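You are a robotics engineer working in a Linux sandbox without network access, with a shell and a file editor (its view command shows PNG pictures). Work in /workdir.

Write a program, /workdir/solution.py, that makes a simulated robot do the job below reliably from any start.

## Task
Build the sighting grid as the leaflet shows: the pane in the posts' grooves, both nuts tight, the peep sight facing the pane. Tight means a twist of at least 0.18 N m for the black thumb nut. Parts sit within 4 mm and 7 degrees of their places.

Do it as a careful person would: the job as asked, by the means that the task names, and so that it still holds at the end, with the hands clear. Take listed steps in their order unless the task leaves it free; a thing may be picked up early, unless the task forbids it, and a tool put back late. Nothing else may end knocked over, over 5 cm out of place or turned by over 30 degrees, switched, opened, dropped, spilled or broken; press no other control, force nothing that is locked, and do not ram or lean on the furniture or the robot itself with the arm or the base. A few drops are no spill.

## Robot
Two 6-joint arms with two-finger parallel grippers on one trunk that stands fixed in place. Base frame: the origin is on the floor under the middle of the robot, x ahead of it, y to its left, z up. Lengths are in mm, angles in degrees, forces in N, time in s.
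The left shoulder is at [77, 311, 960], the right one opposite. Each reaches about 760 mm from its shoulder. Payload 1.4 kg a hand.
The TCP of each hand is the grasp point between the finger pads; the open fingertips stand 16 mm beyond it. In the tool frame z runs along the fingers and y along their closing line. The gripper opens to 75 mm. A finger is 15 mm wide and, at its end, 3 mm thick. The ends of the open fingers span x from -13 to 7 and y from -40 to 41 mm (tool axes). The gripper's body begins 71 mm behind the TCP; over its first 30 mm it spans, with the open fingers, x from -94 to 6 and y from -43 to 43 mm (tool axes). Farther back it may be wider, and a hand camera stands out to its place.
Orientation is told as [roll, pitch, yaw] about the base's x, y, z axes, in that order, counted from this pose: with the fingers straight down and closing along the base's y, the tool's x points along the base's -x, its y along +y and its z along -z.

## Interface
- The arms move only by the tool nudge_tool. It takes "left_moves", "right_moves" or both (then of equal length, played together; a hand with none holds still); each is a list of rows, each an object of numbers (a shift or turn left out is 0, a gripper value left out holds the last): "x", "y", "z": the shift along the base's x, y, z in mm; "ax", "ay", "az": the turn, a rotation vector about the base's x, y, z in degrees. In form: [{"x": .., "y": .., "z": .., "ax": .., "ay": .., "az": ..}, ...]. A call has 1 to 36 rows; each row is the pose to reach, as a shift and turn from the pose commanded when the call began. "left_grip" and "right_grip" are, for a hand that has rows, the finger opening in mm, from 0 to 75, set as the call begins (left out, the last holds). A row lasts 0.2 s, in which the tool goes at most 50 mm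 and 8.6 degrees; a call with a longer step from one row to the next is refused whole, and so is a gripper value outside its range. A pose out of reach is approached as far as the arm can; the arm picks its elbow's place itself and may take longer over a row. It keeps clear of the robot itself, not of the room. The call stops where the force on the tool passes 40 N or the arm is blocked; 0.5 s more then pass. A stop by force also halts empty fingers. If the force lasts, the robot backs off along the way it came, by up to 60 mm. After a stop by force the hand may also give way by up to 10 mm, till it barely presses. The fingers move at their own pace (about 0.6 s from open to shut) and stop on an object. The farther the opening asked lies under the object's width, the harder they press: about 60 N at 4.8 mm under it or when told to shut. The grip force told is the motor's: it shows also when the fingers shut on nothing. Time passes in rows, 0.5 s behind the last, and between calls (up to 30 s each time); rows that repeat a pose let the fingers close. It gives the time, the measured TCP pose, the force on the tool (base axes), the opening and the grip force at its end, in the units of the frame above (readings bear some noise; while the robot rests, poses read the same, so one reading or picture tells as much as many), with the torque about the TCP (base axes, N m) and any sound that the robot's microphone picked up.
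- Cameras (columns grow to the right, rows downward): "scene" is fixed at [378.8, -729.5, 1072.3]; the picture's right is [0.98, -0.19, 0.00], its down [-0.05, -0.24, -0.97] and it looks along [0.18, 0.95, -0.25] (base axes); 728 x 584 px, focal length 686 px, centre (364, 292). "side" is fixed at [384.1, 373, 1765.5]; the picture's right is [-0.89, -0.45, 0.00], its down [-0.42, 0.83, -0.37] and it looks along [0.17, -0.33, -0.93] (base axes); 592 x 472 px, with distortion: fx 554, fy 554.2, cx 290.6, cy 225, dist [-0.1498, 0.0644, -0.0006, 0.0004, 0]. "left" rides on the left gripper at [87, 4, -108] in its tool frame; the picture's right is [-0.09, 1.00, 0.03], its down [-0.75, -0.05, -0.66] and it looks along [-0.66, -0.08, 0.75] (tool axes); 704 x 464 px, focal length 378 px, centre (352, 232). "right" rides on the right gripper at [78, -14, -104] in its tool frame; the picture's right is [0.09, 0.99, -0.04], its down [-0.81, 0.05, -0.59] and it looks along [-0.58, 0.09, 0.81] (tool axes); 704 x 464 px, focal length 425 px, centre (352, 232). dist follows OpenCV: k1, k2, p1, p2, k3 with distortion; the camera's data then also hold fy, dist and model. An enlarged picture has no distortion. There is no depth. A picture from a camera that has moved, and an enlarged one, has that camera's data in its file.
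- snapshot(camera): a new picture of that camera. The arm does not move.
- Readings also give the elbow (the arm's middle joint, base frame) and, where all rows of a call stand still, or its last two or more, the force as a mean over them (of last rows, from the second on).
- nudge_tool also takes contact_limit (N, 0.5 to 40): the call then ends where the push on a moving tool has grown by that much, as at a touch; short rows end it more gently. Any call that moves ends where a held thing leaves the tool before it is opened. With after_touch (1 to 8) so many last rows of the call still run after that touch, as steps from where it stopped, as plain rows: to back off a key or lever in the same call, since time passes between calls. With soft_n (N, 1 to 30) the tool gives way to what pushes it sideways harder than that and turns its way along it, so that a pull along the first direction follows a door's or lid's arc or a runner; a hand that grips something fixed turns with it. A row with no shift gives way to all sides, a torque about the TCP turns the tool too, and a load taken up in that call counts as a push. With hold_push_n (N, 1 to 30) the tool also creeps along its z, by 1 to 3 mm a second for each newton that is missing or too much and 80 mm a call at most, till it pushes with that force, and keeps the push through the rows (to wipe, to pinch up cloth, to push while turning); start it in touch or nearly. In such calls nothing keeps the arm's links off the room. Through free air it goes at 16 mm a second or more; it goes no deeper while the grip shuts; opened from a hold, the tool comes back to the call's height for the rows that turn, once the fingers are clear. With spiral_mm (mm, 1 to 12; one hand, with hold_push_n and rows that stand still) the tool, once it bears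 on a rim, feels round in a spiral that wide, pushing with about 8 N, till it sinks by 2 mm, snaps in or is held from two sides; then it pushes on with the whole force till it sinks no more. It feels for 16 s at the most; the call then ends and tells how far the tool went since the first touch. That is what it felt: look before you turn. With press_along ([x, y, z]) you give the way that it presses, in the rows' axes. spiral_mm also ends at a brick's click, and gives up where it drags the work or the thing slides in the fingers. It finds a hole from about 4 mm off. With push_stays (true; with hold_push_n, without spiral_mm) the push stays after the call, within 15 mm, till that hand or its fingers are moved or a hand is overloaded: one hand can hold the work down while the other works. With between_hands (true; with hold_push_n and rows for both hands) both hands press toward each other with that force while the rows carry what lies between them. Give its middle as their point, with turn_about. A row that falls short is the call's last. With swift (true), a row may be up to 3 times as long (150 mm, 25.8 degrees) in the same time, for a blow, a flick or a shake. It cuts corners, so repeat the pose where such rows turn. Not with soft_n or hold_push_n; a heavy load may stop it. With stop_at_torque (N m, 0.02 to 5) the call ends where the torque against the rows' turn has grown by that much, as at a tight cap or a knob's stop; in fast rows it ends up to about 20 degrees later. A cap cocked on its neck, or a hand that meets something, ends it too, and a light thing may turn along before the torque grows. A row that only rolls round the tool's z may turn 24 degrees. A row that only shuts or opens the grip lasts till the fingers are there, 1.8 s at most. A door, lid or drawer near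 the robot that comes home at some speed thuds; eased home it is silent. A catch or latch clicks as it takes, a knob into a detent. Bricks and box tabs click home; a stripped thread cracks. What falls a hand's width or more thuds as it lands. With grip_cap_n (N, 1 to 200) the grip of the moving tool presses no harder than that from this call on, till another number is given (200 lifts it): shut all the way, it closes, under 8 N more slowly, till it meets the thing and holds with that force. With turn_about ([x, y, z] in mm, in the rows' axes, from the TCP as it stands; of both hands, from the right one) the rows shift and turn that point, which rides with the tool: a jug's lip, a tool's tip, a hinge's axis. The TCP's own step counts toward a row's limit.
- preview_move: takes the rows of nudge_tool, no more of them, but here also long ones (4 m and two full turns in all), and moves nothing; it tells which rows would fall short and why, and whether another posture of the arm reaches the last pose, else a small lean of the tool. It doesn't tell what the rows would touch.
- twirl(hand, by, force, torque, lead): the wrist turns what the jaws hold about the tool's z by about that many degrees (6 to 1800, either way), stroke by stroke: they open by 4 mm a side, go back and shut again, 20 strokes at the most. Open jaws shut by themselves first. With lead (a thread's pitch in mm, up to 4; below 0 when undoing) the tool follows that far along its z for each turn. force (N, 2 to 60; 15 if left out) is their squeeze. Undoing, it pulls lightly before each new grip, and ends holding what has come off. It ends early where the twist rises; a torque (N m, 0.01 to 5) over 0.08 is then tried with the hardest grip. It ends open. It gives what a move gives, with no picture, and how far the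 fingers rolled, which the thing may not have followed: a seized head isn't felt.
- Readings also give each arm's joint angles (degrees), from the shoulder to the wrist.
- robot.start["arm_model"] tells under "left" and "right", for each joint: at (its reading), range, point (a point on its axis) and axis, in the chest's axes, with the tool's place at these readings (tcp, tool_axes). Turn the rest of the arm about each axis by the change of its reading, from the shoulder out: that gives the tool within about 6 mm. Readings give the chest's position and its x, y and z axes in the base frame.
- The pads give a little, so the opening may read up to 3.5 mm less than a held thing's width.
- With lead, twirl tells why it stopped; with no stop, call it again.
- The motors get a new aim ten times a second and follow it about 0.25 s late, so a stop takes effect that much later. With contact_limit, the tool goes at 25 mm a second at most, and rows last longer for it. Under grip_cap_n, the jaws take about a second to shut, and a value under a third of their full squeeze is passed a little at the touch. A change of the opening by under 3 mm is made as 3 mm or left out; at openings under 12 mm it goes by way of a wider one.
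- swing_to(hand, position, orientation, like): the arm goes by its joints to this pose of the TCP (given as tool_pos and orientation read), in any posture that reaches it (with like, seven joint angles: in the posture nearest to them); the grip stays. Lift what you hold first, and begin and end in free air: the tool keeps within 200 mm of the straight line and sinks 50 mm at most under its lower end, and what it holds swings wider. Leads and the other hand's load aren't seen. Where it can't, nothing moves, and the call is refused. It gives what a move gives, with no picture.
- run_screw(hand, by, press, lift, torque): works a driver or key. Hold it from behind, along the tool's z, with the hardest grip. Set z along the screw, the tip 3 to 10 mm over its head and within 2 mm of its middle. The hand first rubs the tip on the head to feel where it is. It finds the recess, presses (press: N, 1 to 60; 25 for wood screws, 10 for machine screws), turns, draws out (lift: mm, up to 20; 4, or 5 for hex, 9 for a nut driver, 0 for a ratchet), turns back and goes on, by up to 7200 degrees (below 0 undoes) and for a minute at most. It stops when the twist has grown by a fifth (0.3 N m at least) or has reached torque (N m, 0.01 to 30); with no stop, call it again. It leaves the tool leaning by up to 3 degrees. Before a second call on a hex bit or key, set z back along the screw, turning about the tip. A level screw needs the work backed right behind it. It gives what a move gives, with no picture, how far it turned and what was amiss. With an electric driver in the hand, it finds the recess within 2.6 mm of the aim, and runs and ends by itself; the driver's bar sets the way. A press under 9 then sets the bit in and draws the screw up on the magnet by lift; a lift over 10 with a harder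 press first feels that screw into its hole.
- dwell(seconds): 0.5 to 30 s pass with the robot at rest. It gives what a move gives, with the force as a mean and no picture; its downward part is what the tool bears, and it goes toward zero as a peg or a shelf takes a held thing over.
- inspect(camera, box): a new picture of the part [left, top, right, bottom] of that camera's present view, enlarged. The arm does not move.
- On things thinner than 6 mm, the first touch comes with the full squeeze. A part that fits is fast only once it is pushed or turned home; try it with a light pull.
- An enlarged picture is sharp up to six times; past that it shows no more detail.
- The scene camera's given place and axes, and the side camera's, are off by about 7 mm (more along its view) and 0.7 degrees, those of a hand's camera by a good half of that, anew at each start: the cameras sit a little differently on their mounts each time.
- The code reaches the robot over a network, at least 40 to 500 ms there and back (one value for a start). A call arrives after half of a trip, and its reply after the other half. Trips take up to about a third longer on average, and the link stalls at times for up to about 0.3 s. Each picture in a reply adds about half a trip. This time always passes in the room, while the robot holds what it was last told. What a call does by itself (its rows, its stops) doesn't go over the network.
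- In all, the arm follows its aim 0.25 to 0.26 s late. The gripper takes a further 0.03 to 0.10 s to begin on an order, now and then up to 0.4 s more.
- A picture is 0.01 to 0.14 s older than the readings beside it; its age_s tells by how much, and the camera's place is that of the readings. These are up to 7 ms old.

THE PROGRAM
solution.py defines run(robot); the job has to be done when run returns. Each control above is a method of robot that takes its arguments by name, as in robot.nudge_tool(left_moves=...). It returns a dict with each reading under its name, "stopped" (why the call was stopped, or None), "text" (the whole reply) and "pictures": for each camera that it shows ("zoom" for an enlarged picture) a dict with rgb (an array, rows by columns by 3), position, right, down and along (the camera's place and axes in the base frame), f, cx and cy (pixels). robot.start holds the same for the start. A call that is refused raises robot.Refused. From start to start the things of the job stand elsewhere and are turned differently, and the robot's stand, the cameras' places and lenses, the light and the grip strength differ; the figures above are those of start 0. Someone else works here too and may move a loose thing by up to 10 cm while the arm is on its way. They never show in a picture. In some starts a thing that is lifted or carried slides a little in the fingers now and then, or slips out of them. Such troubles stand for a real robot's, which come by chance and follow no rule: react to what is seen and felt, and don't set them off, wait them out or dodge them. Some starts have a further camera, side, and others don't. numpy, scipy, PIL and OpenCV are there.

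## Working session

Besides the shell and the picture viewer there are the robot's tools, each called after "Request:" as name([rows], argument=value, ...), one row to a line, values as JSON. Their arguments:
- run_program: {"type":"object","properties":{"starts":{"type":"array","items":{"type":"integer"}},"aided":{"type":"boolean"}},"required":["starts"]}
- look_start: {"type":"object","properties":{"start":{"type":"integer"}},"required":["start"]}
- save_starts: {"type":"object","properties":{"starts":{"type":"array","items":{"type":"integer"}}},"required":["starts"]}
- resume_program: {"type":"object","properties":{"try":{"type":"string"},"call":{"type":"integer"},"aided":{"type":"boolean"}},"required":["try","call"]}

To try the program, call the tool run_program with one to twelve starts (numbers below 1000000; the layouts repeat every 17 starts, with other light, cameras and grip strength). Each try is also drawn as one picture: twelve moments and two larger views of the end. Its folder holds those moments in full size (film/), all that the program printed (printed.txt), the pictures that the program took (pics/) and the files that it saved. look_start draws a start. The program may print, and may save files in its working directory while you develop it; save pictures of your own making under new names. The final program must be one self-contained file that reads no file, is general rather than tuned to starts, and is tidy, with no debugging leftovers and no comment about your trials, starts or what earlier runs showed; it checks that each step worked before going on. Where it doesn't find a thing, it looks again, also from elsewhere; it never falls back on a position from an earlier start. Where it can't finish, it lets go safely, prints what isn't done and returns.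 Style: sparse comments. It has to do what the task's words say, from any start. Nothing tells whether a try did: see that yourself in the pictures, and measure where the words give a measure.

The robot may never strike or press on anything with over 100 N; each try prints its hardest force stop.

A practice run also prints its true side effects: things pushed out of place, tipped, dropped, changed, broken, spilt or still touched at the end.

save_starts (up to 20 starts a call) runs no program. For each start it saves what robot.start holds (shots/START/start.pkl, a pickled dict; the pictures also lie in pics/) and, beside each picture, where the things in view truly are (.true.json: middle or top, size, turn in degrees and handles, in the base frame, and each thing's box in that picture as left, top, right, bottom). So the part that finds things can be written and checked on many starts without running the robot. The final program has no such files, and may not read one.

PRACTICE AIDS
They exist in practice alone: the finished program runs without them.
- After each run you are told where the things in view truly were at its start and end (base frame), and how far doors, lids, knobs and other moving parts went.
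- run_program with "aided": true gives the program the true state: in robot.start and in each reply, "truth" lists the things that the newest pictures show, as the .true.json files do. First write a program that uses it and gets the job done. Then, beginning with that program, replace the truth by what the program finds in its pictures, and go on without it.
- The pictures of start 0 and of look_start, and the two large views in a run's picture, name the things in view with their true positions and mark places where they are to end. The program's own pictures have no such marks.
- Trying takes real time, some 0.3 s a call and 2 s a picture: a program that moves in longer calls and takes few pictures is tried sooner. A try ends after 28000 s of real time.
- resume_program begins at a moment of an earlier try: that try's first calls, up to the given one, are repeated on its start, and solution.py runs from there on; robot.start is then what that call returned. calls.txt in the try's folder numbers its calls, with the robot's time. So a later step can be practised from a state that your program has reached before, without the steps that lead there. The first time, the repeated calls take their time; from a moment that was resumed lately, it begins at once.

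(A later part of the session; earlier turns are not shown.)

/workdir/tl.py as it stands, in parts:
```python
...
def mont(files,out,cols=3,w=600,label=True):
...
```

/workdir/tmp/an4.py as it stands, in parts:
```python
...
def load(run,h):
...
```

Request:
run_program(starts=[0,1,2,3,4,5,6,7,8,9,10,11], aided=true)

```text
start 0: the program ran to its end; ended at 54 s after 28 calls; force stops 0; side effects: none; picture: runs/030_start0/film.png
truly, at the start (base frame, mm): grid frame base middle [639.0, 56.0, 750.0], turned -96.0 degrees; grooved post middle [706.0, -121.0, 822.0], turned -169.0 degrees; grooved post middle [644.0, -119.0, 822.0], turned -94.0 degrees; grid pane middle [671.0, 230.0, 797.0], turned 169.0 degrees; top rail middle [470.0, 10.0, 747.0], turned -90.0 degrees; sight stem middle [590.0, 362.0, 766.0], turned -43.0 degrees; peep sight middle [464.0, 234.0, 761.0], turned 82.0 degrees; black thumb nut middle [519.0, -119.0, 747.0], turned -179.0 degrees; black thumb nut middle [438.0, -181.0, 747.0], turned 132.0 degrees; prism arm middle [476.0, -288.0, 754.0], turned -49.0 degrees; thick thumb middle [515.0, 445.0, 767.0], turned -78.0 degrees; post holder middle [644.0, -119.0, 750.0], turned 89.0 degrees; wooden palm middle [640.0, 457.0, 787.0], turned -147.0 degrees
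truly, at the end (base frame, mm): grid frame base middle [639.0, 56.0, 750.0], turned -96.0 degrees; grooved post middle [706.0, -121.0, 822.0], turned -169.0 degrees; grooved post middle [644.0, -119.0, 822.0], turned -94.0 degrees; grid pane middle [671.0, 230.0, 797.0], turned 169.0 degrees; top rail middle [470.0, 10.0, 747.0], turned -90.0 degrees; sight stem middle [590.0, 362.0, 766.0], turned -43.0 degrees; peep sight middle [464.0, 234.0, 761.0], turned 82.0 degrees; black thumb nut middle [519.0, -119.0, 747.0], turned -179.0 degrees; black thumb nut middle [438.0, -181.0, 747.0], turned 132.0 degrees; thick thumb middle [515.0, 445.0, 767.0], turned -78.0 degrees; prism arm middle [476.0, -288.0, 754.0], turned -49.0 degrees; wooden palm middle [640.0, 457.0, 787.0], turned -147.0 degrees; lucida board middle [614.0, -509.0, 767.0], turned -62.0 degrees; wrist stand middle [621.0, 568.0, 770.0], turned -48.0 degrees
218 30

start 1: the program ran to its end; ended at 52 s after 28 calls; force stops 0; side effects: none; picture: runs/030_start1/film.png
truly, at the start (base frame, mm): grid frame base middle [432.0, 0.0, 746.0], turned -97.0 degrees; grooved post middle [365.0, 156.0, 818.0], turned 165.0 degrees; grooved post middle [427.0, 152.0, 818.0], turned 9.0 degrees; grid pane middle [448.0, -192.0, 793.0], turned -16.0 degrees; top rail middle [263.0, -72.0, 743.0], turned -90.0 degrees; sight stem middle [257.0, 134.0, 762.0], turned 79.0 degrees; peep sight middle [230.0, 59.0, 757.0], turned -57.0 degrees; black thumb nut middle [342.0, -300.0, 743.0], turned 54.0 degrees; black thumb nut middle [228.0, -233.0, 743.0], turned -17.0 degrees; post holder middle [427.0, 152.0, 746.0], turned -93.0 degrees; pane holder middle [448.0, -190.0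, 747.0], turned -106.0 degrees; wooden palm middle [454.0, 304.0, 783.0], turned -126.0 degrees; thick thumb middle [280.0, 362.0, 763.0], turned -73.0 degrees; brass column middle [451.0, -377.0, 812.0], turned -85.0 degrees; prism arm middle [257.0, -380.0, 750.0], turned -130.0 degrees; column holder middle [451.0, -377.0, 749.0], turned -85.0 degrees
truly, at the end (base frame, mm): grid frame base middle [432.0, 0.0, 746.0], turned -97.0 degrees; grooved post middle [365.0, 156.0, 818.0], turned 165.0 degrees; grooved post middle [427.0, 152.0, 818.0], turned 9.0 degrees; grid pane middle [448.0, -192.0, 793.0], turned -16.0 degrees; top rail middle [263.0, -72.0, 743.0], turned -90.0 degrees; sight stem middle [257.0, 134.0, 762.0], turned 79.0 degrees; peep sight middle [230.0, 59.0, 757.0], turned -57.0 degrees; black thumb nut middle [342.0, -300.0, 743.0], turned 54.0 degrees; black thumb nut middle [228.0, -233.0, 743.0], turned -17.0 degrees; brass column middle [451.0, -377.0, 812.0], turned -85.0 degrees; wrist stand middle [328.0, 510.0, 766.0], turned -78.0 degrees; thick thumb middle [280.0, 362.0, 763.0], turned -73.0 degrees; lucida board middle [406.0, -591.0, 763.0], turned -96.0 degrees; prism arm middle [257.0, -380.0, 750.0], turned -130.0 degrees; long fingertip middle [387.0, 643.0, 772.0], turned -111.0 degrees; column holder middle [451.0, -377.0, 749.0], turned -85.0 degrees
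216 30

start 2: the program ran to its end; ended at 57 s after 28 calls; force stops 0; side effects: none; picture: runs/030_start2/film.png
truly, at the start (base frame, mm): grid frame base middle [411.0, 34.0, 753.0], turned -90.0 degrees; grooved post middle [462.0, -119.0, 825.0], turned -168.0 degrees; grooved post middle [405.0, -144.0, 825.0], turned -66.0 degrees; grid pane middle [473.0, 188.0, 800.0], turned 169.0 degrees; top rail middle [239.0, 134.0, 750.0], turned -82.0 degrees; sight stem middle [457.0, 285.0, 769.0], turned 122.0 degrees; peep sight middle [227.0, 264.0, 764.0], turned -80.0 degrees; black thumb nut middle [242.0, -100.0, 750.0], turned 42.0 degrees; black thumb nut middle [229.0, -42.0, 750.0], turned -146.0 degrees; pane holder middle [473.0, 186.0, 754.0], turned 79.0 degrees; post holder middle [405.0, -144.0, 753.0], turned 114.0 degrees; thick thumb middle [375.0, 384.0, 770.0], turned -134.0 degrees; wooden palm middle [420.0, 417.0, 790.0], turned -69.0 degrees; brass column middle [423.0, -297.0, 819.0], turned -39.0 degrees; column holder middle [423.0, -297.0, 756.0], turned -39.0 degrees; prism arm middle [261.0, -343.0, 757.0], turned -78.0 degrees
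truly, at the end (base frame, mm): grid frame base middle [411.0, 34.0, 753.0], turned -90.0 degrees; grooved post middle [462.0, -119.0, 825.0], turned -168.0 degrees; grooved post middle [405.0, -144.0, 825.0], turned -66.0 degrees; grid pane middle [473.0, 188.0, 800.0], turned 169.0 degrees; top rail middle [239.0, 134.0, 750.0], turned -82.0 degrees; sight stem middle [457.0, 285.0, 769.0], turned 122.0 degrees; peep sight middle [227.0, 264.0, 764.0], turned -80.0 degrees; black thumb nut middle [242.0, -100.0, 750.0], turned 42.0 degrees; black thumb nut middle [229.0, -42.0, 750.0], turned -146.0 degrees; wooden palm middle [420.0, 417.0, 790.0], turned -69.0 degrees; thick thumb middle [375.0, 384.0, 770.0], turned -134.0 degrees; lucida board middle [341.0, -533.0, 770.0], turned -68.0 degrees; brass column middle [423.0, -297.0, 819.0], turned -39.0 degrees; wrist stand middle [386.0, 599.0, 773.0], turned -97.0 degrees; prism arm middle [261.0, -343.0, 757.0], turned -78.0 degrees; column holder middle [423.0, -297.0, 756.0], turned -39.0 degrees
179 32

start 3: the program ran to its end; ended at 58 s after 28 calls; force stops 0; side effects: none; picture: runs/030_start3/film.png
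truly, at the start (base frame, mm): grid frame base middle [370.0, 143.0, 757.0], turned -89.0 degrees; grooved post middle [469.0, -97.0, 828.0], turned -126.0 degrees; grooved post middle [419.0, -60.0, 828.0], turned 66.0 degrees; grid pane middle [330.0, 298.0, 804.0], turned 176.0 degrees; top rail middle [218.0, 142.0, 753.0], turned -85.0 degrees; sight stem middle [369.0, 355.0, 772.0], turned 40.0 degrees; peep sight middle [223.0, 341.0, 768.0], turned 115.0 degrees; black thumb nut middle [175.0, 119.0, 754.0], turned 167.0 degrees; black thumb nut middle [267.0, -72.0, 754.0], turned 112.0 degrees; brass column middle [409.0, -214.0, 823.0], turned -58.0 degrees; pane holder middle [330.0, 296.0, 758.0], turned 86.0 degrees; prism arm middle [233.0, -255.0, 760.0], turned -51.0 degrees; column holder middle [409.0, -214.0, 760.0], turned -58.0 degrees; lucida board middle [380.0, -442.0, 774.0], turned -68.0 degrees; wooden palm middle [402.0, 452.0, 793.0], turned -91.0 degrees; thick thumb middle [355.0, 527.0, 774.0], turned -102.0 degrees
truly, at the end (base frame, mm): grid frame base middle [370.0, 143.0, 757.0], turned -89.0 degrees; grooved post middle [469.0, -97.0, 828.0], turned -126.0 degrees; grooved post middle [419.0, -60.0, 828.0], turned 66.0 degrees; grid pane middle [330.0, 298.0, 804.0], turned 176.0 degrees; top rail middle [218.0, 142.0, 753.0], turned -85.0 degrees; sight stem middle [369.0, 355.0, 772.0], turned 40.0 degrees; peep sight middle [223.0, 341.0, 768.0], turned 115.0 degrees; black thumb nut middle [175.0, 119.0, 754.0], turned 167.0 degrees; black thumb nut middle [267.0, -72.0, 754.0], turned 112.0 degrees; wooden palm middle [402.0, 452.0, 793.0], turned -91.0 degrees; thick thumb middle [355.0, 527.0, 774.0], turned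 -102.0 degrees; lucida board middle [380.0, -442.0, 774.0], turned -68.0 degrees; pane holder middle [330.0, 296.0, 758.0], turned 86.0 degrees; brass column middle [409.0, -214.0, 823.0], turned -58.0 degrees; wrist stand middle [412.0, 705.0, 777.0], turned -29.0 degrees; prism arm middle [233.0, -255.0, 760.0], turned -51.0 degrees
179 33

start 4: the program ran to its end; ended at 54 s after 28 calls; force stops 0; side effects: none; picture: runs/030_start4/film.png
truly, at the start (base frame, mm): grid frame base middle [542.0, -91.0, 748.0], turned -104.0 degrees; grooved post middle [464.0, 97.0, 820.0], turned 82.0 degrees; grooved post middle [526.0, 88.0, 820.0], turned -86.0 degrees; grid pane middle [447.0, -271.0, 795.0], turned 4.0 degrees; top rail middle [346.0, -53.0, 745.0], turned -127.0 degrees; sight stem middle [369.0, 63.0, 764.0], turned 169.0 degrees; peep sight middle [319.0, 110.0, 759.0], turned -149.0 degrees; black thumb nut middle [455.0, -385.0, 745.0], turned -87.0 degrees; black thumb nut middle [381.0, -178.0, 745.0], turned -159.0 degrees; pane holder middle [447.0, -269.0, 749.0], turned -86.0 degrees; thick thumb middle [505.0, 304.0, 765.0], turned -126.0 degrees; wrist stand middle [532.0, 405.0, 768.0], turned -86.0 degrees; long finger joint middle [558.0, 574.0, 773.0], turned -104.0 degrees; wooden palm middle [578.0, 305.0, 785.0], turned -121.0 degrees; prism arm middle [374.0, -430.0, 752.0], turned -125.0 degrees; peg board middle [592.0, 596.0, 747.0], turned -104.0 degrees
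truly, at the end (base frame, mm): grid frame base middle [542.0, -91.0, 748.0], turned -104.0 degrees; grooved post middle [464.0, 97.0, 820.0], turned 82.0 degrees; grooved post middle [526.0, 88.0, 820.0], turned -86.0 degrees; grid pane middle [447.0, -271.0, 795.0], turned 4.0 degrees; top rail middle [346.0, -53.0, 745.0], turned -127.0 degrees; sight stem middle [369.0, 63.0, 764.0], turned 169.0 degrees; peep sight middle [319.0, 110.0, 759.0], turned -149.0 degrees; black thumb nut middle [455.0, -385.0, 745.0], turned -87.0 degrees; black thumb nut middle [381.0, -178.0, 745.0], turned -159.0 degrees; prism arm middle [374.0, -430.0, 752.0], turned -125.0 degrees; brass column middle [565.0, -436.0, 814.0], turned -96.0 degrees; wrist stand middle [532.0, 405.0, 768.0], turned -86.0 degrees; lucida board middle [459.0, -647.0, 765.0], turned -82.0 degrees; long finger joint middle [558.0, 574.0, 773.0], turned -104.0 degrees; thick thumb middle [505.0, 304.0, 765.0], turned -126.0 degrees; column holder middle [565.0, -436.0, 751.0], turned -96.0 degrees
221 31

start 5: the program ran to its end; ended at 51 s after 28 calls; force stops 0; side effects: none; picture: runs/030_start5/film.png
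truly, at the start (base frame, mm): grid frame base middle [484.0, -19.0, 756.0], turned 84.0 degrees; grooved post middle [432.0, 143.0, 827.0], turned -167.0 degrees; grooved post middle [494.0, 144.0, 827.0], turned -167.0 degrees; grid pane middle [561.0, -221.0, 803.0], turned -34.0 degrees; top rail middle [362.0, -21.0, 752.0], turned -97.0 degrees; sight stem middle [289.0, 165.0, 771.0], turned 36.0 degrees; peep sight middle [503.0, 199.0, 767.0], turned 19.0 degrees; black thumb nut middle [353.0, -212.0, 753.0], turned 76.0 degrees; black thumb nut middle [390.0, -290.0, 753.0], turned -73.0 degrees; brass column middle [523.0, -349.0, 822.0], turned -137.0 degrees; pane holder middle [562.0, -220.0, 757.0], turned -124.0 degrees; column holder middle [523.0, -349.0, 759.0], turned -137.0 degrees; prism arm middle [317.0, -436.0, 759.0], turned -43.0 degrees; thick thumb middle [404.0, 292.0, 773.0], turned -134.0 degrees; long finger joint middle [470.0, 676.0, 780.0], turned -110.0 degrees; wooden palm middle [524.0, 296.0, 792.0], turned -134.0 degrees
truly, at the end (base frame, mm): grid frame base middle [484.0, -19.0, 756.0], turned 84.0 degrees; grooved post middle [432.0, 143.0, 827.0], turned -167.0 degrees; grooved post middle [494.0, 144.0, 827.0], turned -167.0 degrees; grid pane middle [561.0, -221.0, 803.0], turned -34.0 degrees; top rail middle [362.0, -21.0, 752.0], turned -97.0 degrees; sight stem middle [289.0, 165.0, 771.0], turned 36.0 degrees; peep sight middle [503.0, 199.0, 767.0], turned 19.0 degrees; black thumb nut middle [353.0, -212.0, 753.0], turned 76.0 degrees; black thumb nut middle [390.0, -290.0, 753.0], turned -73.0 degrees; prism arm middle [317.0, -436.0, 759.0], turned -43.0 degrees; brass column middle [523.0, -349.0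, 822.0], turned -137.0 degrees; lucida board middle [452.0, -594.0, 773.0], turned -56.0 degrees; thick thumb middle [404.0, 292.0, 773.0], turned -134.0 degrees; long finger joint middle [470.0, 676.0, 780.0], turned -110.0 degrees; column holder middle [523.0, -349.0, 759.0], turned -137.0 degrees; wrist stand middle [563.0, 526.0, 776.0], turned -139.0 degrees
196 31

start 6: the program ran to its end; ended at 62 s after 28 calls; force stops 0; side effects: none; picture: runs/030_start6/film.png
truly, at the start (base frame, mm): grid frame base middle [551.0, 4.0, 753.0], turned -106.0 degrees; grooved post middle [429.0, -218.0, 824.0], turned 168.0 degrees; grooved post middle [485.0, -243.0, 824.0], turned 66.0 degrees; grid pane middle [535.0, 181.0, 800.0], turned -5.0 degrees; top rail middle [424.0, -57.0, 749.0], turned -101.0 degrees; sight stem middle [327.0, 117.0, 768.0], turned 70.0 degrees; peep sight middle [508.0, 260.0, 763.0], turned -132.0 degrees; black thumb nut middle [316.0, -94.0, 750.0], turned 119.0 degrees; black thumb nut middle [314.0, -235.0, 750.0], turned 85.0 degrees; post holder middle [485.0, -243.0, 752.0], turned -114.0 degrees; prism arm middle [348.0, -376.0, 756.0], turned -76.0 degrees; pane holder middle [535.0, 183.0, 754.0], turned -95.0 degrees; thick thumb middle [449.0, 408.0, 770.0], turned -36.0 degrees; brass column middle [547.0, -405.0, 819.0], turned -108.0 degrees; column holder middle [547.0, -405.0, 756.0], turned -108.0 degrees; wooden palm middle [583.0, 389.0, 789.0], turned -80.0 degrees
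truly, at the end (base frame, mm): grid frame base middle [551.0, 4.0, 753.0], turned -106.0 degrees; grooved post middle [429.0, -218.0, 824.0], turned 168.0 degrees; grooved post middle [485.0, -243.0, 824.0], turned 66.0 degrees; grid pane middle [535.0, 181.0, 800.0], turned -5.0 degrees; top rail middle [424.0, -57.0, 749.0], turned -101.0 degrees; sight stem middle [327.0, 117.0, 768.0], turned 70.0 degrees; peep sight middle [508.0, 260.0, 763.0], turned -132.0 degrees; black thumb nut middle [316.0, -94.0, 750.0], turned 119.0 degrees; black thumb nut middle [314.0, -235.0, 750.0], turned 85.0 degrees; prism arm middle [348.0, -376.0, 756.0], turned -76.0 degrees; brass column middle [547.0, -405.0, 819.0], turned -108.0 degrees; thick thumb middle [449.0, 408.0, 770.0], turned -36.0 degrees; lucida board middle [461.0, -578.0, 770.0], turned -51.0 degrees; column holder middle [547.0, -405.0, 756.0], turned -108.0 degrees; wooden palm middle [583.0, 389.0, 789.0], turned -80.0 degrees; post holder middle [485.0, -243.0, 752.0], turned -114.0 degrees
200 35

start 7: the program ran to its end; ended at 49 s after 28 calls; force stops 0; side effects: none; picture: runs/030_start7/film.png
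truly, at the start (base frame, mm): grid frame base middle [396.0, 36.0, 751.0], turned -88.0 degrees; grooved post middle [296.0, 198.0, 823.0], turned 118.0 degrees; grooved post middle [351.0, 227.0, 823.0], turned 128.0 degrees; grid pane middle [369.0, -145.0, 798.0], turned 18.0 degrees; top rail middle [227.0, -53.0, 748.0], turned -92.0 degrees; sight stem middle [502.0, -51.0, 767.0], turned -175.0 degrees; peep sight middle [237.0, 108.0, 762.0], turned -130.0 degrees; black thumb nut middle [281.0, -18.0, 748.0], turned -54.0 degrees; black thumb nut middle [509.0, -119.0, 748.0], turned 70.0 degrees; prism arm middle [240.0, -384.0, 755.0], turned -23.0 degrees; brass column middle [429.0, -377.0, 817.0], turned -101.0 degrees; column holder middle [429.0, -377.0, 754.0], turned -101.0 degrees; lucida board middle [412.0, -565.0, 768.0], turned -85.0 degrees; post holder middle [351.0, 227.0, 751.0], turned -62.0 degrees; thick thumb middle [332.0, 343.0, 768.0], turned -38.0 degrees; wooden palm middle [464.0, 356.0, 788.0], turned -59.0 degrees
truly, at the end (base frame, mm): grid frame base middle [396.0, 36.0, 751.0], turned -88.0 degrees; grooved post middle [296.0, 198.0, 823.0], turned 118.0 degrees; grooved post middle [351.0, 227.0, 823.0], turned 128.0 degrees; grid pane middle [369.0, -145.0, 798.0], turned 18.0 degrees; top rail middle [227.0, -53.0, 748.0], turned -92.0 degrees; sight stem middle [502.0, -51.0, 767.0], turned -175.0 degrees; peep sight middle [237.0, 108.0, 762.0], turned -130.0 degrees; black thumb nut middle [281.0, -18.0, 748.0], turned -54.0 degrees; black thumb nut middle [509.0, -119.0, 748.0], turned 70.0 degrees; brass column middle [429.0, -377.0, 817.0], turned -101.0 degrees; lucida board middle [412.0, -565.0, 768.0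], turned -85.0 degrees; wrist stand middle [357.0, 575.0, 771.0], turned -117.0 degrees; column holder middle [429.0, -377.0, 754.0], turned -101.0 degrees; thick thumb middle [332.0, 343.0, 768.0], turned -38.0 degrees; prism arm middle [240.0, -384.0, 755.0], turned -23.0 degrees; wooden palm middle [464.0, 356.0, 788.0], turned -59.0 degrees
180 29

start 8: the program ran to its end; ended at 63 s after 28 calls; force stops 0; side effects: none; picture: runs/030_start8/film.png
truly, at the start (base frame, mm): grid frame base middle [435.0, 157.0, 752.0], turned -69.0 degrees; grooved post middle [307.0, 272.0, 824.0], turned 39.0 degrees; grooved post middle [356.0, 310.0, 824.0], turned 140.0 degrees; grid pane middle [512.0, -34.0, 799.0], turned 14.0 degrees; top rail middle [342.0, -89.0, 749.0], turned -88.0 degrees; sight stem middle [556.0, 451.0, 768.0], turned 173.0 degrees; peep sight middle [582.0, 232.0, 763.0], turned 8.0 degrees; black thumb nut middle [408.0, -76.0, 749.0], turned 164.0 degrees; black thumb nut middle [323.0, 41.0, 749.0], turned 74.0 degrees; post holder middle [356.0, 310.0, 752.0], turned -52.0 degrees; pane holder middle [511.0, -32.0, 753.0], turned -76.0 degrees; brass column middle [519.0, -178.0, 818.0], turned -28.0 degrees; column holder middle [519.0, -178.0, 755.0], turned -28.0 degrees; prism arm middle [395.0, -283.0, 756.0], turned -68.0 degrees; thick thumb middle [305.0, 540.0, 769.0], turned -103.0 degrees; wooden palm middle [525.0, 541.0, 789.0], turned -87.0 degrees
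truly, at the end (base frame, mm): grid frame base middle [435.0, 157.0, 752.0], turned -69.0 degrees; grooved post middle [307.0, 272.0, 824.0], turned 39.0 degrees; grooved post middle [356.0, 310.0, 824.0], turned 140.0 degrees; grid pane middle [512.0, -34.0, 799.0], turned 14.0 degrees; top rail middle [342.0, -89.0, 749.0], turned -88.0 degrees; sight stem middle [556.0, 451.0, 768.0], turned 173.0 degrees; peep sight middle [582.0, 232.0, 763.0], turned 8.0 degrees; black thumb nut middle [408.0, -76.0, 749.0], turned 164.0 degrees; black thumb nut middle [323.0, 41.0, 749.0], turned 74.0 degrees; thick thumb middle [305.0, 540.0, 769.0], turned -103.0 degrees; wooden palm middle [525.0, 541.0, 789.0], turned -87.0 degrees; post holder middle [356.0, 310.0, 752.0], turned -52.0 degrees; prism arm middle [395.0, -283.0, 756.0], turned -68.0 degrees; wrist stand middle [442.0, 685.0, 772.0], turned -95.0 degrees; lucida board middle [595.0, -389.0, 769.0], turned -63.0 degrees; brass column middle [519.0, -178.0, 818.0], turned -28.0 degrees
180 36

start 9: the program ran to its end; ended at 58 s after 28 calls; force stops 0; side effects: none; picture: runs/030_start9/film.png
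truly, at the start (base frame, mm): grid frame base middle [476.0, -81.0, 759.0], turned -106.0 degrees; grooved post middle [432.0, 87.0, 831.0], turned -95.0 degrees; grooved post middle [492.0, 71.0, 831.0], turned 173.0 degrees; grid pane middle [540.0, -270.0, 806.0], turned 7.0 degrees; top rail middle [339.0, 108.0, 756.0], turned -102.0 degrees; sight stem middle [636.0, -76.0, 775.0], turned 64.0 degrees; peep sight middle [697.0, 195.0, 770.0], turned 11.0 degrees; black thumb nut middle [379.0, -325.0, 756.0], turned 143.0 degrees; black thumb nut middle [398.0, -233.0, 756.0], turned -34.0 degrees; post holder middle [492.0, 71.0, 759.0], turned -105.0 degrees; thick thumb middle [476.0, 329.0, 776.0], turned -71.0 degrees; pane holder middle [539.0, -268.0, 760.0], turned -83.0 degrees; prism arm middle [381.0, -400.0, 763.0], turned -138.0 degrees; wooden palm middle [592.0, 349.0, 796.0], turned -151.0 degrees; brass column middle [551.0, -390.0, 825.0], turned -62.0 degrees; column holder middle [551.0, -390.0, 762.0], turned -62.0 degrees
truly, at the end (base frame, mm): grid frame base middle [476.0, -81.0, 759.0], turned -106.0 degrees; grooved post middle [432.0, 87.0, 831.0], turned -95.0 degrees; grooved post middle [492.0, 71.0, 831.0], turned 173.0 degrees; grid pane middle [540.0, -270.0, 806.0], turned 7.0 degrees; top rail middle [339.0, 108.0, 756.0], turned -102.0 degrees; sight stem middle [636.0, -76.0, 775.0], turned 64.0 degrees; peep sight middle [697.0, 195.0, 770.0], turned 11.0 degrees; black thumb nut middle [379.0, -325.0, 756.0], turned 143.0 degrees; black thumb nut middle [398.0, -233.0, 756.0], turned -34.0 degrees; prism arm middle [381.0, -400.0, 763.0], turned -138.0 degrees; brass column middle [551.0, -390.0, 825.0], turned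 -62.0 degrees; lucida board middle [437.0, -621.0, 776.0], turned -80.0 degrees; thick thumb middle [476.0, 329.0, 776.0], turned -71.0 degrees; wrist stand middle [538.0, 475.0, 779.0], turned -69.0 degrees; long finger joint middle [539.0, 593.0, 784.0], turned -99.0 degrees; column holder middle [551.0, -390.0, 762.0], turned -62.0 degrees
197 34

start 10: the program ran to its end; ended at 51 s after 28 calls; force stops 0; side effects: none; picture: runs/030_start10/film.png
truly, at the start (base frame, mm): grid frame base middle [457.0, -3.0, 752.0], turned -95.0 degrees; grooved post middle [486.0, -189.0, 824.0], turned -65.0 degrees; grooved post middle [427.0, -207.0, 824.0], turned -80.0 degrees; grid pane middle [490.0, 176.0, 799.0], turned 169.0 degrees; top rail middle [326.0, -8.0, 749.0], turned -101.0 degrees; sight stem middle [390.0, 237.0, 768.0], turned 176.0 degrees; peep sight middle [574.0, 46.0, 763.0], turned 22.0 degrees; black thumb nut middle [267.0, -18.0, 749.0], turned 97.0 degrees; black thumb nut middle [314.0, -124.0, 749.0], turned -87.0 degrees; brass column middle [430.0, -356.0, 818.0], turned -74.0 degrees; post holder middle [427.0, -207.0, 752.0], turned 107.0 degrees; column holder middle [430.0, -356.0, 755.0], turned -74.0 degrees; prism arm middle [313.0, -395.0, 756.0], turned -102.0 degrees; pane holder middle [490.0, 174.0, 753.0], turned 79.0 degrees; wooden palm middle [476.0, 350.0, 789.0], turned -93.0 degrees; lucida board middle [460.0, -572.0, 769.0], turned -70.0 degrees
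truly, at the end (base frame, mm): grid frame base middle [457.0, -3.0, 752.0], turned -95.0 degrees; grooved post middle [486.0, -189.0, 824.0], turned -65.0 degrees; grooved post middle [427.0, -207.0, 824.0], turned -80.0 degrees; grid pane middle [490.0, 176.0, 799.0], turned 169.0 degrees; top rail middle [326.0, -8.0, 749.0], turned -101.0 degrees; sight stem middle [390.0, 237.0, 768.0], turned 176.0 degrees; peep sight middle [574.0, 46.0, 763.0], turned 22.0 degrees; black thumb nut middle [267.0, -18.0, 749.0], turned 97.0 degrees; black thumb nut middle [314.0, -124.0, 749.0], turned -87.0 degrees; brass column middle [430.0, -356.0, 818.0], turned -74.0 degrees; thick thumb middle [387.0, 438.0, 769.0], turned -131.0 degrees; prism arm middle [313.0, -395.0, 756.0], turned -102.0 degrees; wrist stand middle [423.0, 582.0, 772.0], turned -34.0 degrees; lucida board middle [460.0, -572.0, 769.0], turned -70.0 degrees; column holder middle [430.0, -356.0, 755.0], turned -74.0 degrees; wooden palm middle [476.0, 350.0, 789.0], turned -93.0 degrees
219 30

start 11: the program ran to its end; ended at 64 s after 28 calls; force stops 0; side effects: none; picture: runs/030_start11/film.png
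truly, at the start (base frame, mm): grid frame base middle [493.0, -19.0, 754.0], turned -77.0 degrees; grooved post middle [474.0, 144.0, 826.0], turned -86.0 degrees; grooved post middle [533.0, 161.0, 826.0], turned 106.0 degrees; grid pane middle [606.0, -209.0, 801.0], turned -22.0 degrees; top rail middle [337.0, 241.0, 751.0], turned 105.0 degrees; sight stem middle [523.0, 263.0, 770.0], turned -81.0 degrees; peep sight middle [435.0, -187.0, 765.0], turned 134.0 degrees; black thumb nut middle [654.0, 1.0, 751.0], turned -119.0 degrees; black thumb nut middle [494.0, -241.0, 751.0], turned 45.0 degrees; brass column middle [557.0, -300.0, 820.0], turned -110.0 degrees; column holder middle [557.0, -300.0, 757.0], turned -110.0 degrees; thick thumb middle [440.0, 331.0, 771.0], turned -45.0 degrees; wooden palm middle [489.0, 399.0, 791.0], turned -88.0 degrees; prism arm middle [397.0, -429.0, 758.0], turned -106.0 degrees; long finger joint middle [416.0, 643.0, 779.0], turned -79.0 degrees; pane holder middle [607.0, -207.0, 755.0], turned -112.0 degrees
truly, at the end (base frame, mm): grid frame base middle [493.0, -19.0, 754.0], turned -77.0 degrees; grooved post middle [474.0, 144.0, 826.0], turned -86.0 degrees; grooved post middle [533.0, 161.0, 826.0], turned 106.0 degrees; grid pane middle [606.0, -209.0, 801.0], turned -22.0 degrees; top rail middle [337.0, 241.0, 751.0], turned 105.0 degrees; sight stem middle [523.0, 263.0, 770.0], turned -81.0 degrees; peep sight middle [435.0, -187.0, 765.0], turned 134.0 degrees; black thumb nut middle [654.0, 1.0, 751.0], turned -119.0 degrees; black thumb nut middle [494.0, -241.0, 751.0], turned 45.0 degrees; prism arm middle [397.0, -429.0, 758.0], turned -106.0 degrees; wooden palm middle [489.0, 399.0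, 791.0], turned -88.0 degrees; thick thumb middle [440.0, 331.0, 771.0], turned -45.0 degrees; lucida board middle [539.0, -540.0, 771.0], turned -78.0 degrees; brass column middle [557.0, -300.0, 820.0], turned -110.0 degrees; wrist stand middle [527.0, 556.0, 774.0], turned -139.0 degrees; peg board middle [437.0, 677.0, 753.0], turned -79.0 degrees
195 37
```

```bash
cd /workdir && python3 - <<'E'
from tl import *
s,out=pickle.load(open('runs/030_start9/survey.pkl','rb'))
mont([o[1]['rgb'][...,::-1].copy() for o in out[2:]],'tmp/a.png',3,600)
E
```

```text
(no output)
```

View /workdir/tmp/a.png

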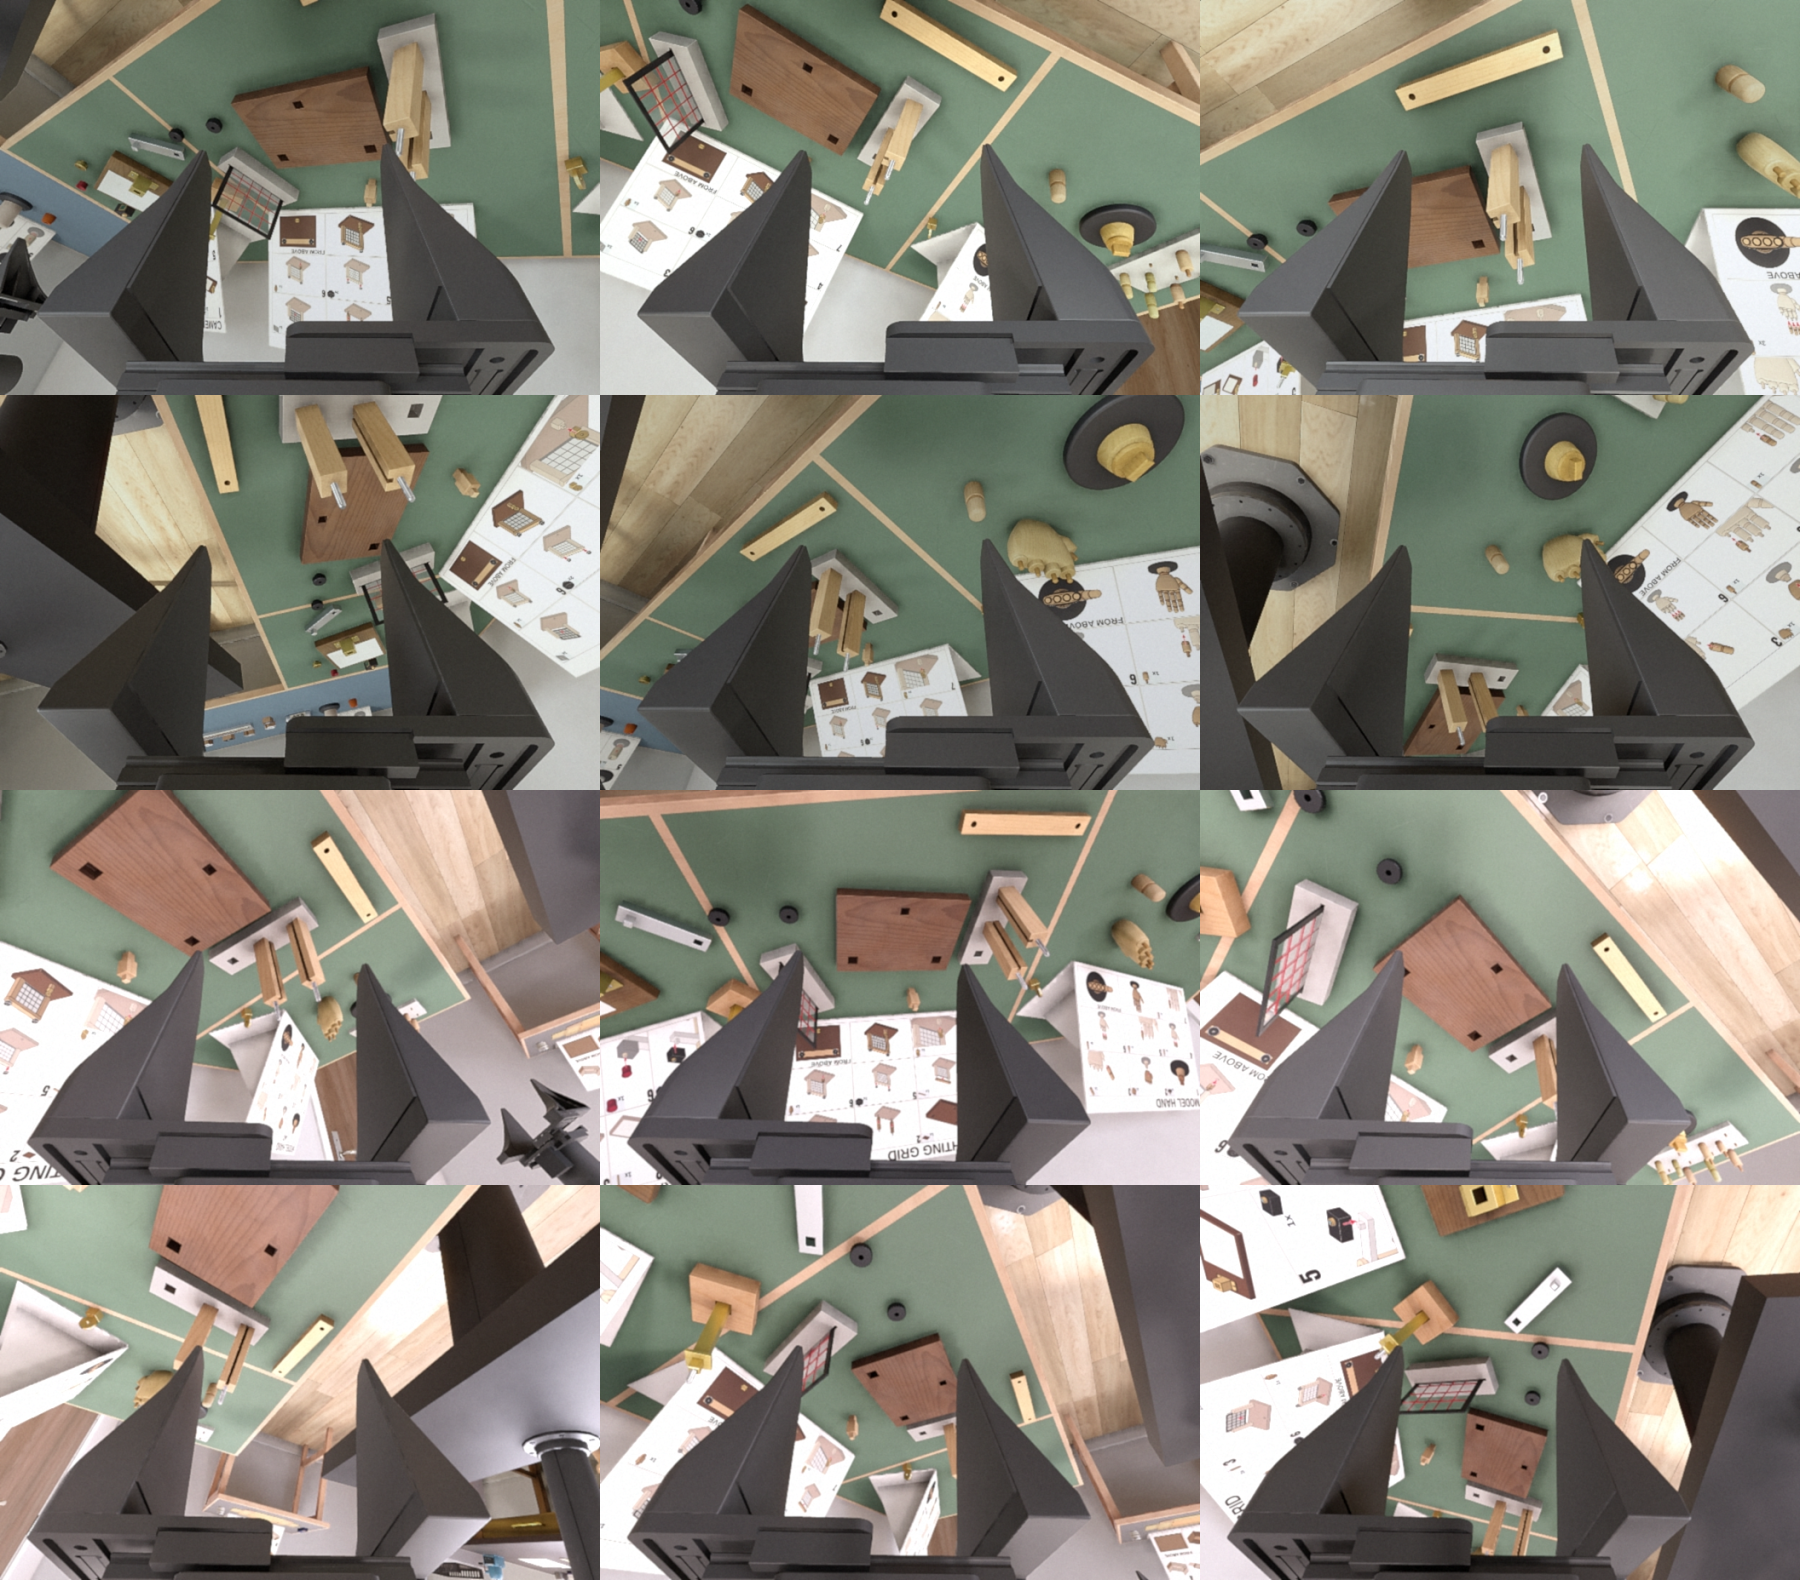

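Request:
run_program(starts=[12,13,14,15,16], aided=true)

```text
start 12: the program ran to its end; ended at 52 s after 28 calls; force stops 0; side effects: none; picture: runs/031_start12/film.png
truly, at the start (base frame, mm): grid frame base middle [403.0, -57.0, 761.0], turned -91.0 degrees; grooved post middle [343.0, -262.0, 832.0], turned -66.0 degrees; grooved post middle [404.0, -249.0, 832.0], turned -175.0 degrees; grid pane middle [363.0, 111.0, 808.0], turned -15.0 degrees; top rail middle [520.0, -83.0, 757.0], turned -95.0 degrees; sight stem middle [295.0, 41.0, 776.0], turned -37.0 degrees; peep sight middle [305.0, 244.0, 772.0], turned -150.0 degrees; black thumb nut middle [226.0, -166.0, 758.0], turned -51.0 degrees; black thumb nut middle [271.0, -81.0, 758.0], turned 158.0 degrees; pane holder middle [364.0, 113.0, 762.0], turned -105.0 degrees; post holder middle [404.0, -249.0, 760.0], turned -78.0 degrees; thick thumb middle [348.0, 296.0, 778.0], turned -77.0 degrees; wooden palm middle [446.0, 261.0, 797.0], turned -79.0 degrees; brass column middle [465.0, -357.0, 827.0], turned -36.0 degrees; prism arm middle [268.0, -410.0, 764.0], turned -116.0 degrees; column holder middle [465.0, -357.0, 764.0], turned -36.0 degrees
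truly, at the end (base frame, mm): grid frame base middle [403.0, -57.0, 761.0], turned -91.0 degrees; grooved post middle [343.0, -262.0, 832.0], turned -66.0 degrees; grooved post middle [404.0, -249.0, 832.0], turned -175.0 degrees; grid pane middle [363.0, 111.0, 808.0], turned -15.0 degrees; top rail middle [520.0, -83.0, 757.0], turned -95.0 degrees; sight stem middle [295.0, 41.0, 776.0], turned -37.0 degrees; peep sight middle [305.0, 244.0, 772.0], turned -150.0 degrees; black thumb nut middle [226.0, -166.0, 758.0], turned -51.0 degrees; black thumb nut middle [271.0, -81.0, 758.0], turned 158.0 degrees; wrist stand middle [359.0, 513.0, 781.0], turned -48.0 degrees; brass column middle [465.0, -357.0, 827.0], turned -36.0 degrees; prism arm middle [268.0, -410.0, 764.0], turned -116.0 degrees; thick thumb middle [348.0, 296.0, 778.0], turned -77.0 degrees; lucida board middle [374.0, -627.0, 778.0], turned -88.0 degrees; column holder middle [465.0, -357.0, 764.0], turned -36.0 degrees; wooden palm middle [446.0, 261.0, 797.0], turned -79.0 degrees
301 29

start 13: the program ran to its end; ended at 59 s after 28 calls; force stops 0; side effects: none; picture: runs/031_start13/film.png
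truly, at the start (base frame, mm): grid frame base middle [480.0, 27.0, 757.0], turned -92.0 degrees; grooved post middle [375.0, 255.0, 828.0], turned -179.0 degrees; grooved post middle [437.0, 253.0, 828.0], turned -173.0 degrees; grid pane middle [560.0, -140.0, 804.0], turned 4.0 degrees; top rail middle [296.0, -158.0, 753.0], turned 86.0 degrees; sight stem middle [483.0, 191.0, 772.0], turned 160.0 degrees; peep sight middle [288.0, 121.0, 768.0], turned -64.0 degrees; black thumb nut middle [294.0, 206.0, 754.0], turned -142.0 degrees; black thumb nut middle [595.0, 30.0, 754.0], turned 95.0 degrees; thick thumb middle [351.0, 429.0, 774.0], turned -148.0 degrees; brass column middle [467.0, -284.0, 823.0], turned -135.0 degrees; wrist stand middle [485.0, 558.0, 777.0], turned -46.0 degrees; prism arm middle [362.0, -313.0, 760.0], turned -26.0 degrees; column holder middle [467.0, -284.0, 760.0], turned -135.0 degrees; pane holder middle [560.0, -138.0, 758.0], turned -86.0 degrees; long finger joint middle [425.0, 756.0, 781.0], turned -96.0 degrees
truly, at the end (base frame, mm): grid frame base middle [480.0, 27.0, 757.0], turned -92.0 degrees; grooved post middle [375.0, 255.0, 828.0], turned -179.0 degrees; grooved post middle [437.0, 253.0, 828.0], turned -173.0 degrees; grid pane middle [560.0, -140.0, 804.0], turned 4.0 degrees; top rail middle [296.0, -158.0, 753.0], turned 86.0 degrees; sight stem middle [483.0, 191.0, 772.0], turned 160.0 degrees; peep sight middle [288.0, 121.0, 768.0], turned -64.0 degrees; black thumb nut middle [294.0, 206.0, 754.0], turned -142.0 degrees; black thumb nut middle [595.0, 30.0, 754.0], turned 95.0 degrees; thick thumb middle [351.0, 429.0, 774.0], turned -148.0 degrees; lucida board middle [462.0, -528.0, 774.0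], turned -90.0 degrees; brass column middle [467.0, -284.0, 823.0], turned -135.0 degrees; prism arm middle [362.0, -313.0, 760.0], turned -26.0 degrees; wrist stand middle [485.0, 558.0, 777.0], turned -46.0 degrees; wooden palm middle [558.0, 387.0, 793.0], turned -120.0 degrees; column holder middle [467.0, -284.0, 760.0], turned -135.0 degrees
304 31

start 14: the program ran to its end; ended at 49 s after 28 calls; force stops 0; side effects: none; picture: runs/031_start14/film.png
truly, at the start (base frame, mm): grid frame base middle [455.0, -41.0, 755.0], turned -84.0 degrees; grooved post middle [350.0, 101.0, 827.0], turned 101.0 degrees; grooved post middle [412.0, 104.0, 827.0], turned 82.0 degrees; grid pane middle [446.0, -245.0, 802.0], turned 9.0 degrees; top rail middle [296.0, -78.0, 752.0], turned -81.0 degrees; sight stem middle [461.0, 185.0, 771.0], turned -16.0 degrees; peep sight middle [465.0, 231.0, 766.0], turned 114.0 degrees; black thumb nut middle [282.0, 99.0, 752.0], turned 172.0 degrees; black thumb nut middle [276.0, -204.0, 752.0], turned -13.0 degrees; wrist stand middle [377.0, 534.0, 775.0], turned -125.0 degrees; pane holder middle [445.0, -244.0, 756.0], turned -81.0 degrees; wooden palm middle [437.0, 343.0, 792.0], turned -95.0 degrees; thick thumb middle [355.0, 274.0, 772.0], turned -110.0 degrees; long finger joint middle [408.0, 646.0, 780.0], turned -98.0 degrees; brass column middle [432.0, -375.0, 821.0], turned -115.0 degrees; column holder middle [432.0, -375.0, 758.0], turned -115.0 degrees
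truly, at the end (base frame, mm): grid frame base middle [455.0, -41.0, 755.0], turned -84.0 degrees; grooved post middle [350.0, 101.0, 827.0], turned 101.0 degrees; grooved post middle [412.0, 104.0, 827.0], turned 82.0 degrees; grid pane middle [446.0, -245.0, 802.0], turned 9.0 degrees; top rail middle [296.0, -78.0, 752.0], turned -81.0 degrees; sight stem middle [461.0, 185.0, 771.0], turned -16.0 degrees; peep sight middle [465.0, 231.0, 766.0], turned 114.0 degrees; black thumb nut middle [282.0, 99.0, 752.0], turned 172.0 degrees; black thumb nut middle [276.0, -204.0, 752.0], turned -13.0 degrees; brass column middle [432.0, -375.0, 821.0], turned -115.0 degrees; prism arm middle [312.0, -448.0, 759.0], turned -48.0 degrees; wrist stand middle [377.0, 534.0, 775.0], turned -125.0 degrees; wooden palm middle [437.0, 343.0, 792.0], turned -95.0 degrees; column holder middle [432.0, -375.0, 758.0], turned -115.0 degrees; long finger joint middle [408.0, 646.0, 780.0], turned -98.0 degrees; lucida board middle [426.0, -615.0, 772.0], turned -61.0 degrees
301 28

start 15: the program ran to its end; ended at 53 s after 28 calls; force stops 0; side effects: none; picture: runs/031_start15/film.png
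truly, at the start (base frame, mm): grid frame base middle [489.0, 113.0, 750.0], turned -73.0 degrees; grooved post middle [369.0, 319.0, 821.0], turned 27.0 degrees; grooved post middle [429.0, 336.0, 821.0], turned 3.0 degrees; grid pane middle [505.0, -49.0, 797.0], turned 24.0 degrees; top rail middle [308.0, 109.0, 746.0], turned 103.0 degrees; sight stem middle [581.0, 333.0, 748.0], turned 39.0 degrees; peep sight middle [275.0, 354.0, 761.0], turned -15.0 degrees; black thumb nut middle [366.0, -94.0, 747.0], turned 72.0 degrees; black thumb nut middle [293.0, -24.0, 747.0], turned -114.0 degrees; thick thumb middle [333.0, 470.0, 767.0], turned -46.0 degrees; post holder middle [429.0, 336.0, 749.0], turned -75.0 degrees; pane holder middle [505.0, -47.0, 751.0], turned -66.0 degrees; prism arm middle [396.0, -217.0, 753.0], turned -51.0 degrees; wooden palm middle [493.0, 483.0, 786.0], turned -139.0 degrees; brass column middle [545.0, -177.0, 816.0], turned -76.0 degrees; column holder middle [545.0, -177.0, 753.0], turned -76.0 degrees
truly, at the end (base frame, mm): grid frame base middle [489.0, 113.0, 750.0], turned -73.0 degrees; grooved post middle [369.0, 319.0, 821.0], turned 27.0 degrees; grooved post middle [429.0, 336.0, 821.0], turned 3.0 degrees; grid pane middle [505.0, -49.0, 797.0], turned 24.0 degrees; top rail middle [308.0, 109.0, 746.0], turned 103.0 degrees; sight stem middle [581.0, 333.0, 748.0], turned 39.0 degrees; peep sight middle [275.0, 354.0, 761.0], turned -15.0 degrees; black thumb nut middle [366.0, -94.0, 747.0], turned 72.0 degrees; black thumb nut middle [293.0, -24.0, 747.0], turned -114.0 degrees; thick thumb middle [333.0, 470.0, 767.0], turned -46.0 degrees; wooden palm middle [493.0, 483.0, 786.0], turned -139.0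 degrees; post holder middle [429.0, 336.0, 749.0], turned -75.0 degrees; lucida board middle [522.0, -423.0, 767.0], turned -58.0 degrees; prism arm middle [396.0, -217.0, 753.0], turned -51.0 degrees; wrist stand middle [444.0, 725.0, 770.0], turned -64.0 degrees; brass column middle [545.0, -177.0, 816.0], turned -76.0 degrees
312 29

start 16: the program ran to its end; ended at 55 s after 28 calls; force stops 0; side effects: none; picture: runs/031_start16/film.png
truly, at the start (base frame, mm): grid frame base middle [426.0, -97.0, 754.0], turned 72.0 degrees; grooved post middle [388.0, -239.0, 825.0], turned 73.0 degrees; grooved post middle [447.0, -257.0, 825.0], turned -95.0 degrees; grid pane middle [456.0, 98.0, 801.0], turned 31.0 degrees; top rail middle [395.0, -359.0, 750.0], turned 7.0 degrees; sight stem middle [237.0, 42.0, 769.0], turned -136.0 degrees; peep sight middle [309.0, 7.0, 764.0], turned -6.0 degrees; black thumb nut middle [266.0, -231.0, 751.0], turned 173.0 degrees; black thumb nut middle [251.0, -322.0, 751.0], turned -163.0 degrees; post holder middle [447.0, -257.0, 753.0], turned -107.0 degrees; pane holder middle [455.0, 99.0, 755.0], turned -59.0 degrees; prism arm middle [272.0, -514.0, 757.0], turned -135.0 degrees; brass column middle [506.0, -461.0, 820.0], turned -136.0 degrees; column holder middle [506.0, -461.0, 757.0], turned -136.0 degrees; thick thumb middle [425.0, 240.0, 771.0], turned -148.0 degrees; wooden palm middle [475.0, 314.0, 790.0], turned -144.0 degrees
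truly, at the end (base frame, mm): grid frame base middle [426.0, -97.0, 754.0], turned 72.0 degrees; grooved post middle [388.0, -239.0, 825.0], turned 73.0 degrees; grooved post middle [447.0, -257.0, 825.0], turned -95.0 degrees; grid pane middle [456.0, 98.0, 801.0], turned 31.0 degrees; top rail middle [395.0, -359.0, 750.0], turned 7.0 degrees; sight stem middle [237.0, 42.0, 769.0], turned -136.0 degrees; peep sight middle [309.0, 7.0, 764.0], turned -6.0 degrees; black thumb nut middle [266.0, -231.0, 751.0], turned 173.0 degrees; black thumb nut middle [251.0, -322.0, 751.0], turned -163.0 degrees; brass column middle [506.0, -461.0, 820.0], turned -136.0 degrees; long finger joint middle [417.0, 583.0, 778.0], turned -117.0 degrees; prism arm middle [272.0, -514.0, 757.0], turned -135.0 degrees; wrist stand middle [429.0, 421.0, 774.0], turned -111.0 degrees; long fingertip middle [515.0, 532.0, 779.0], turned -117.0 degrees; column holder middle [506.0, -461.0, 757.0], turned -136.0 degrees; wooden palm middle [475.0, 314.0, 790.0], turned -144.0 degrees
302 30
```

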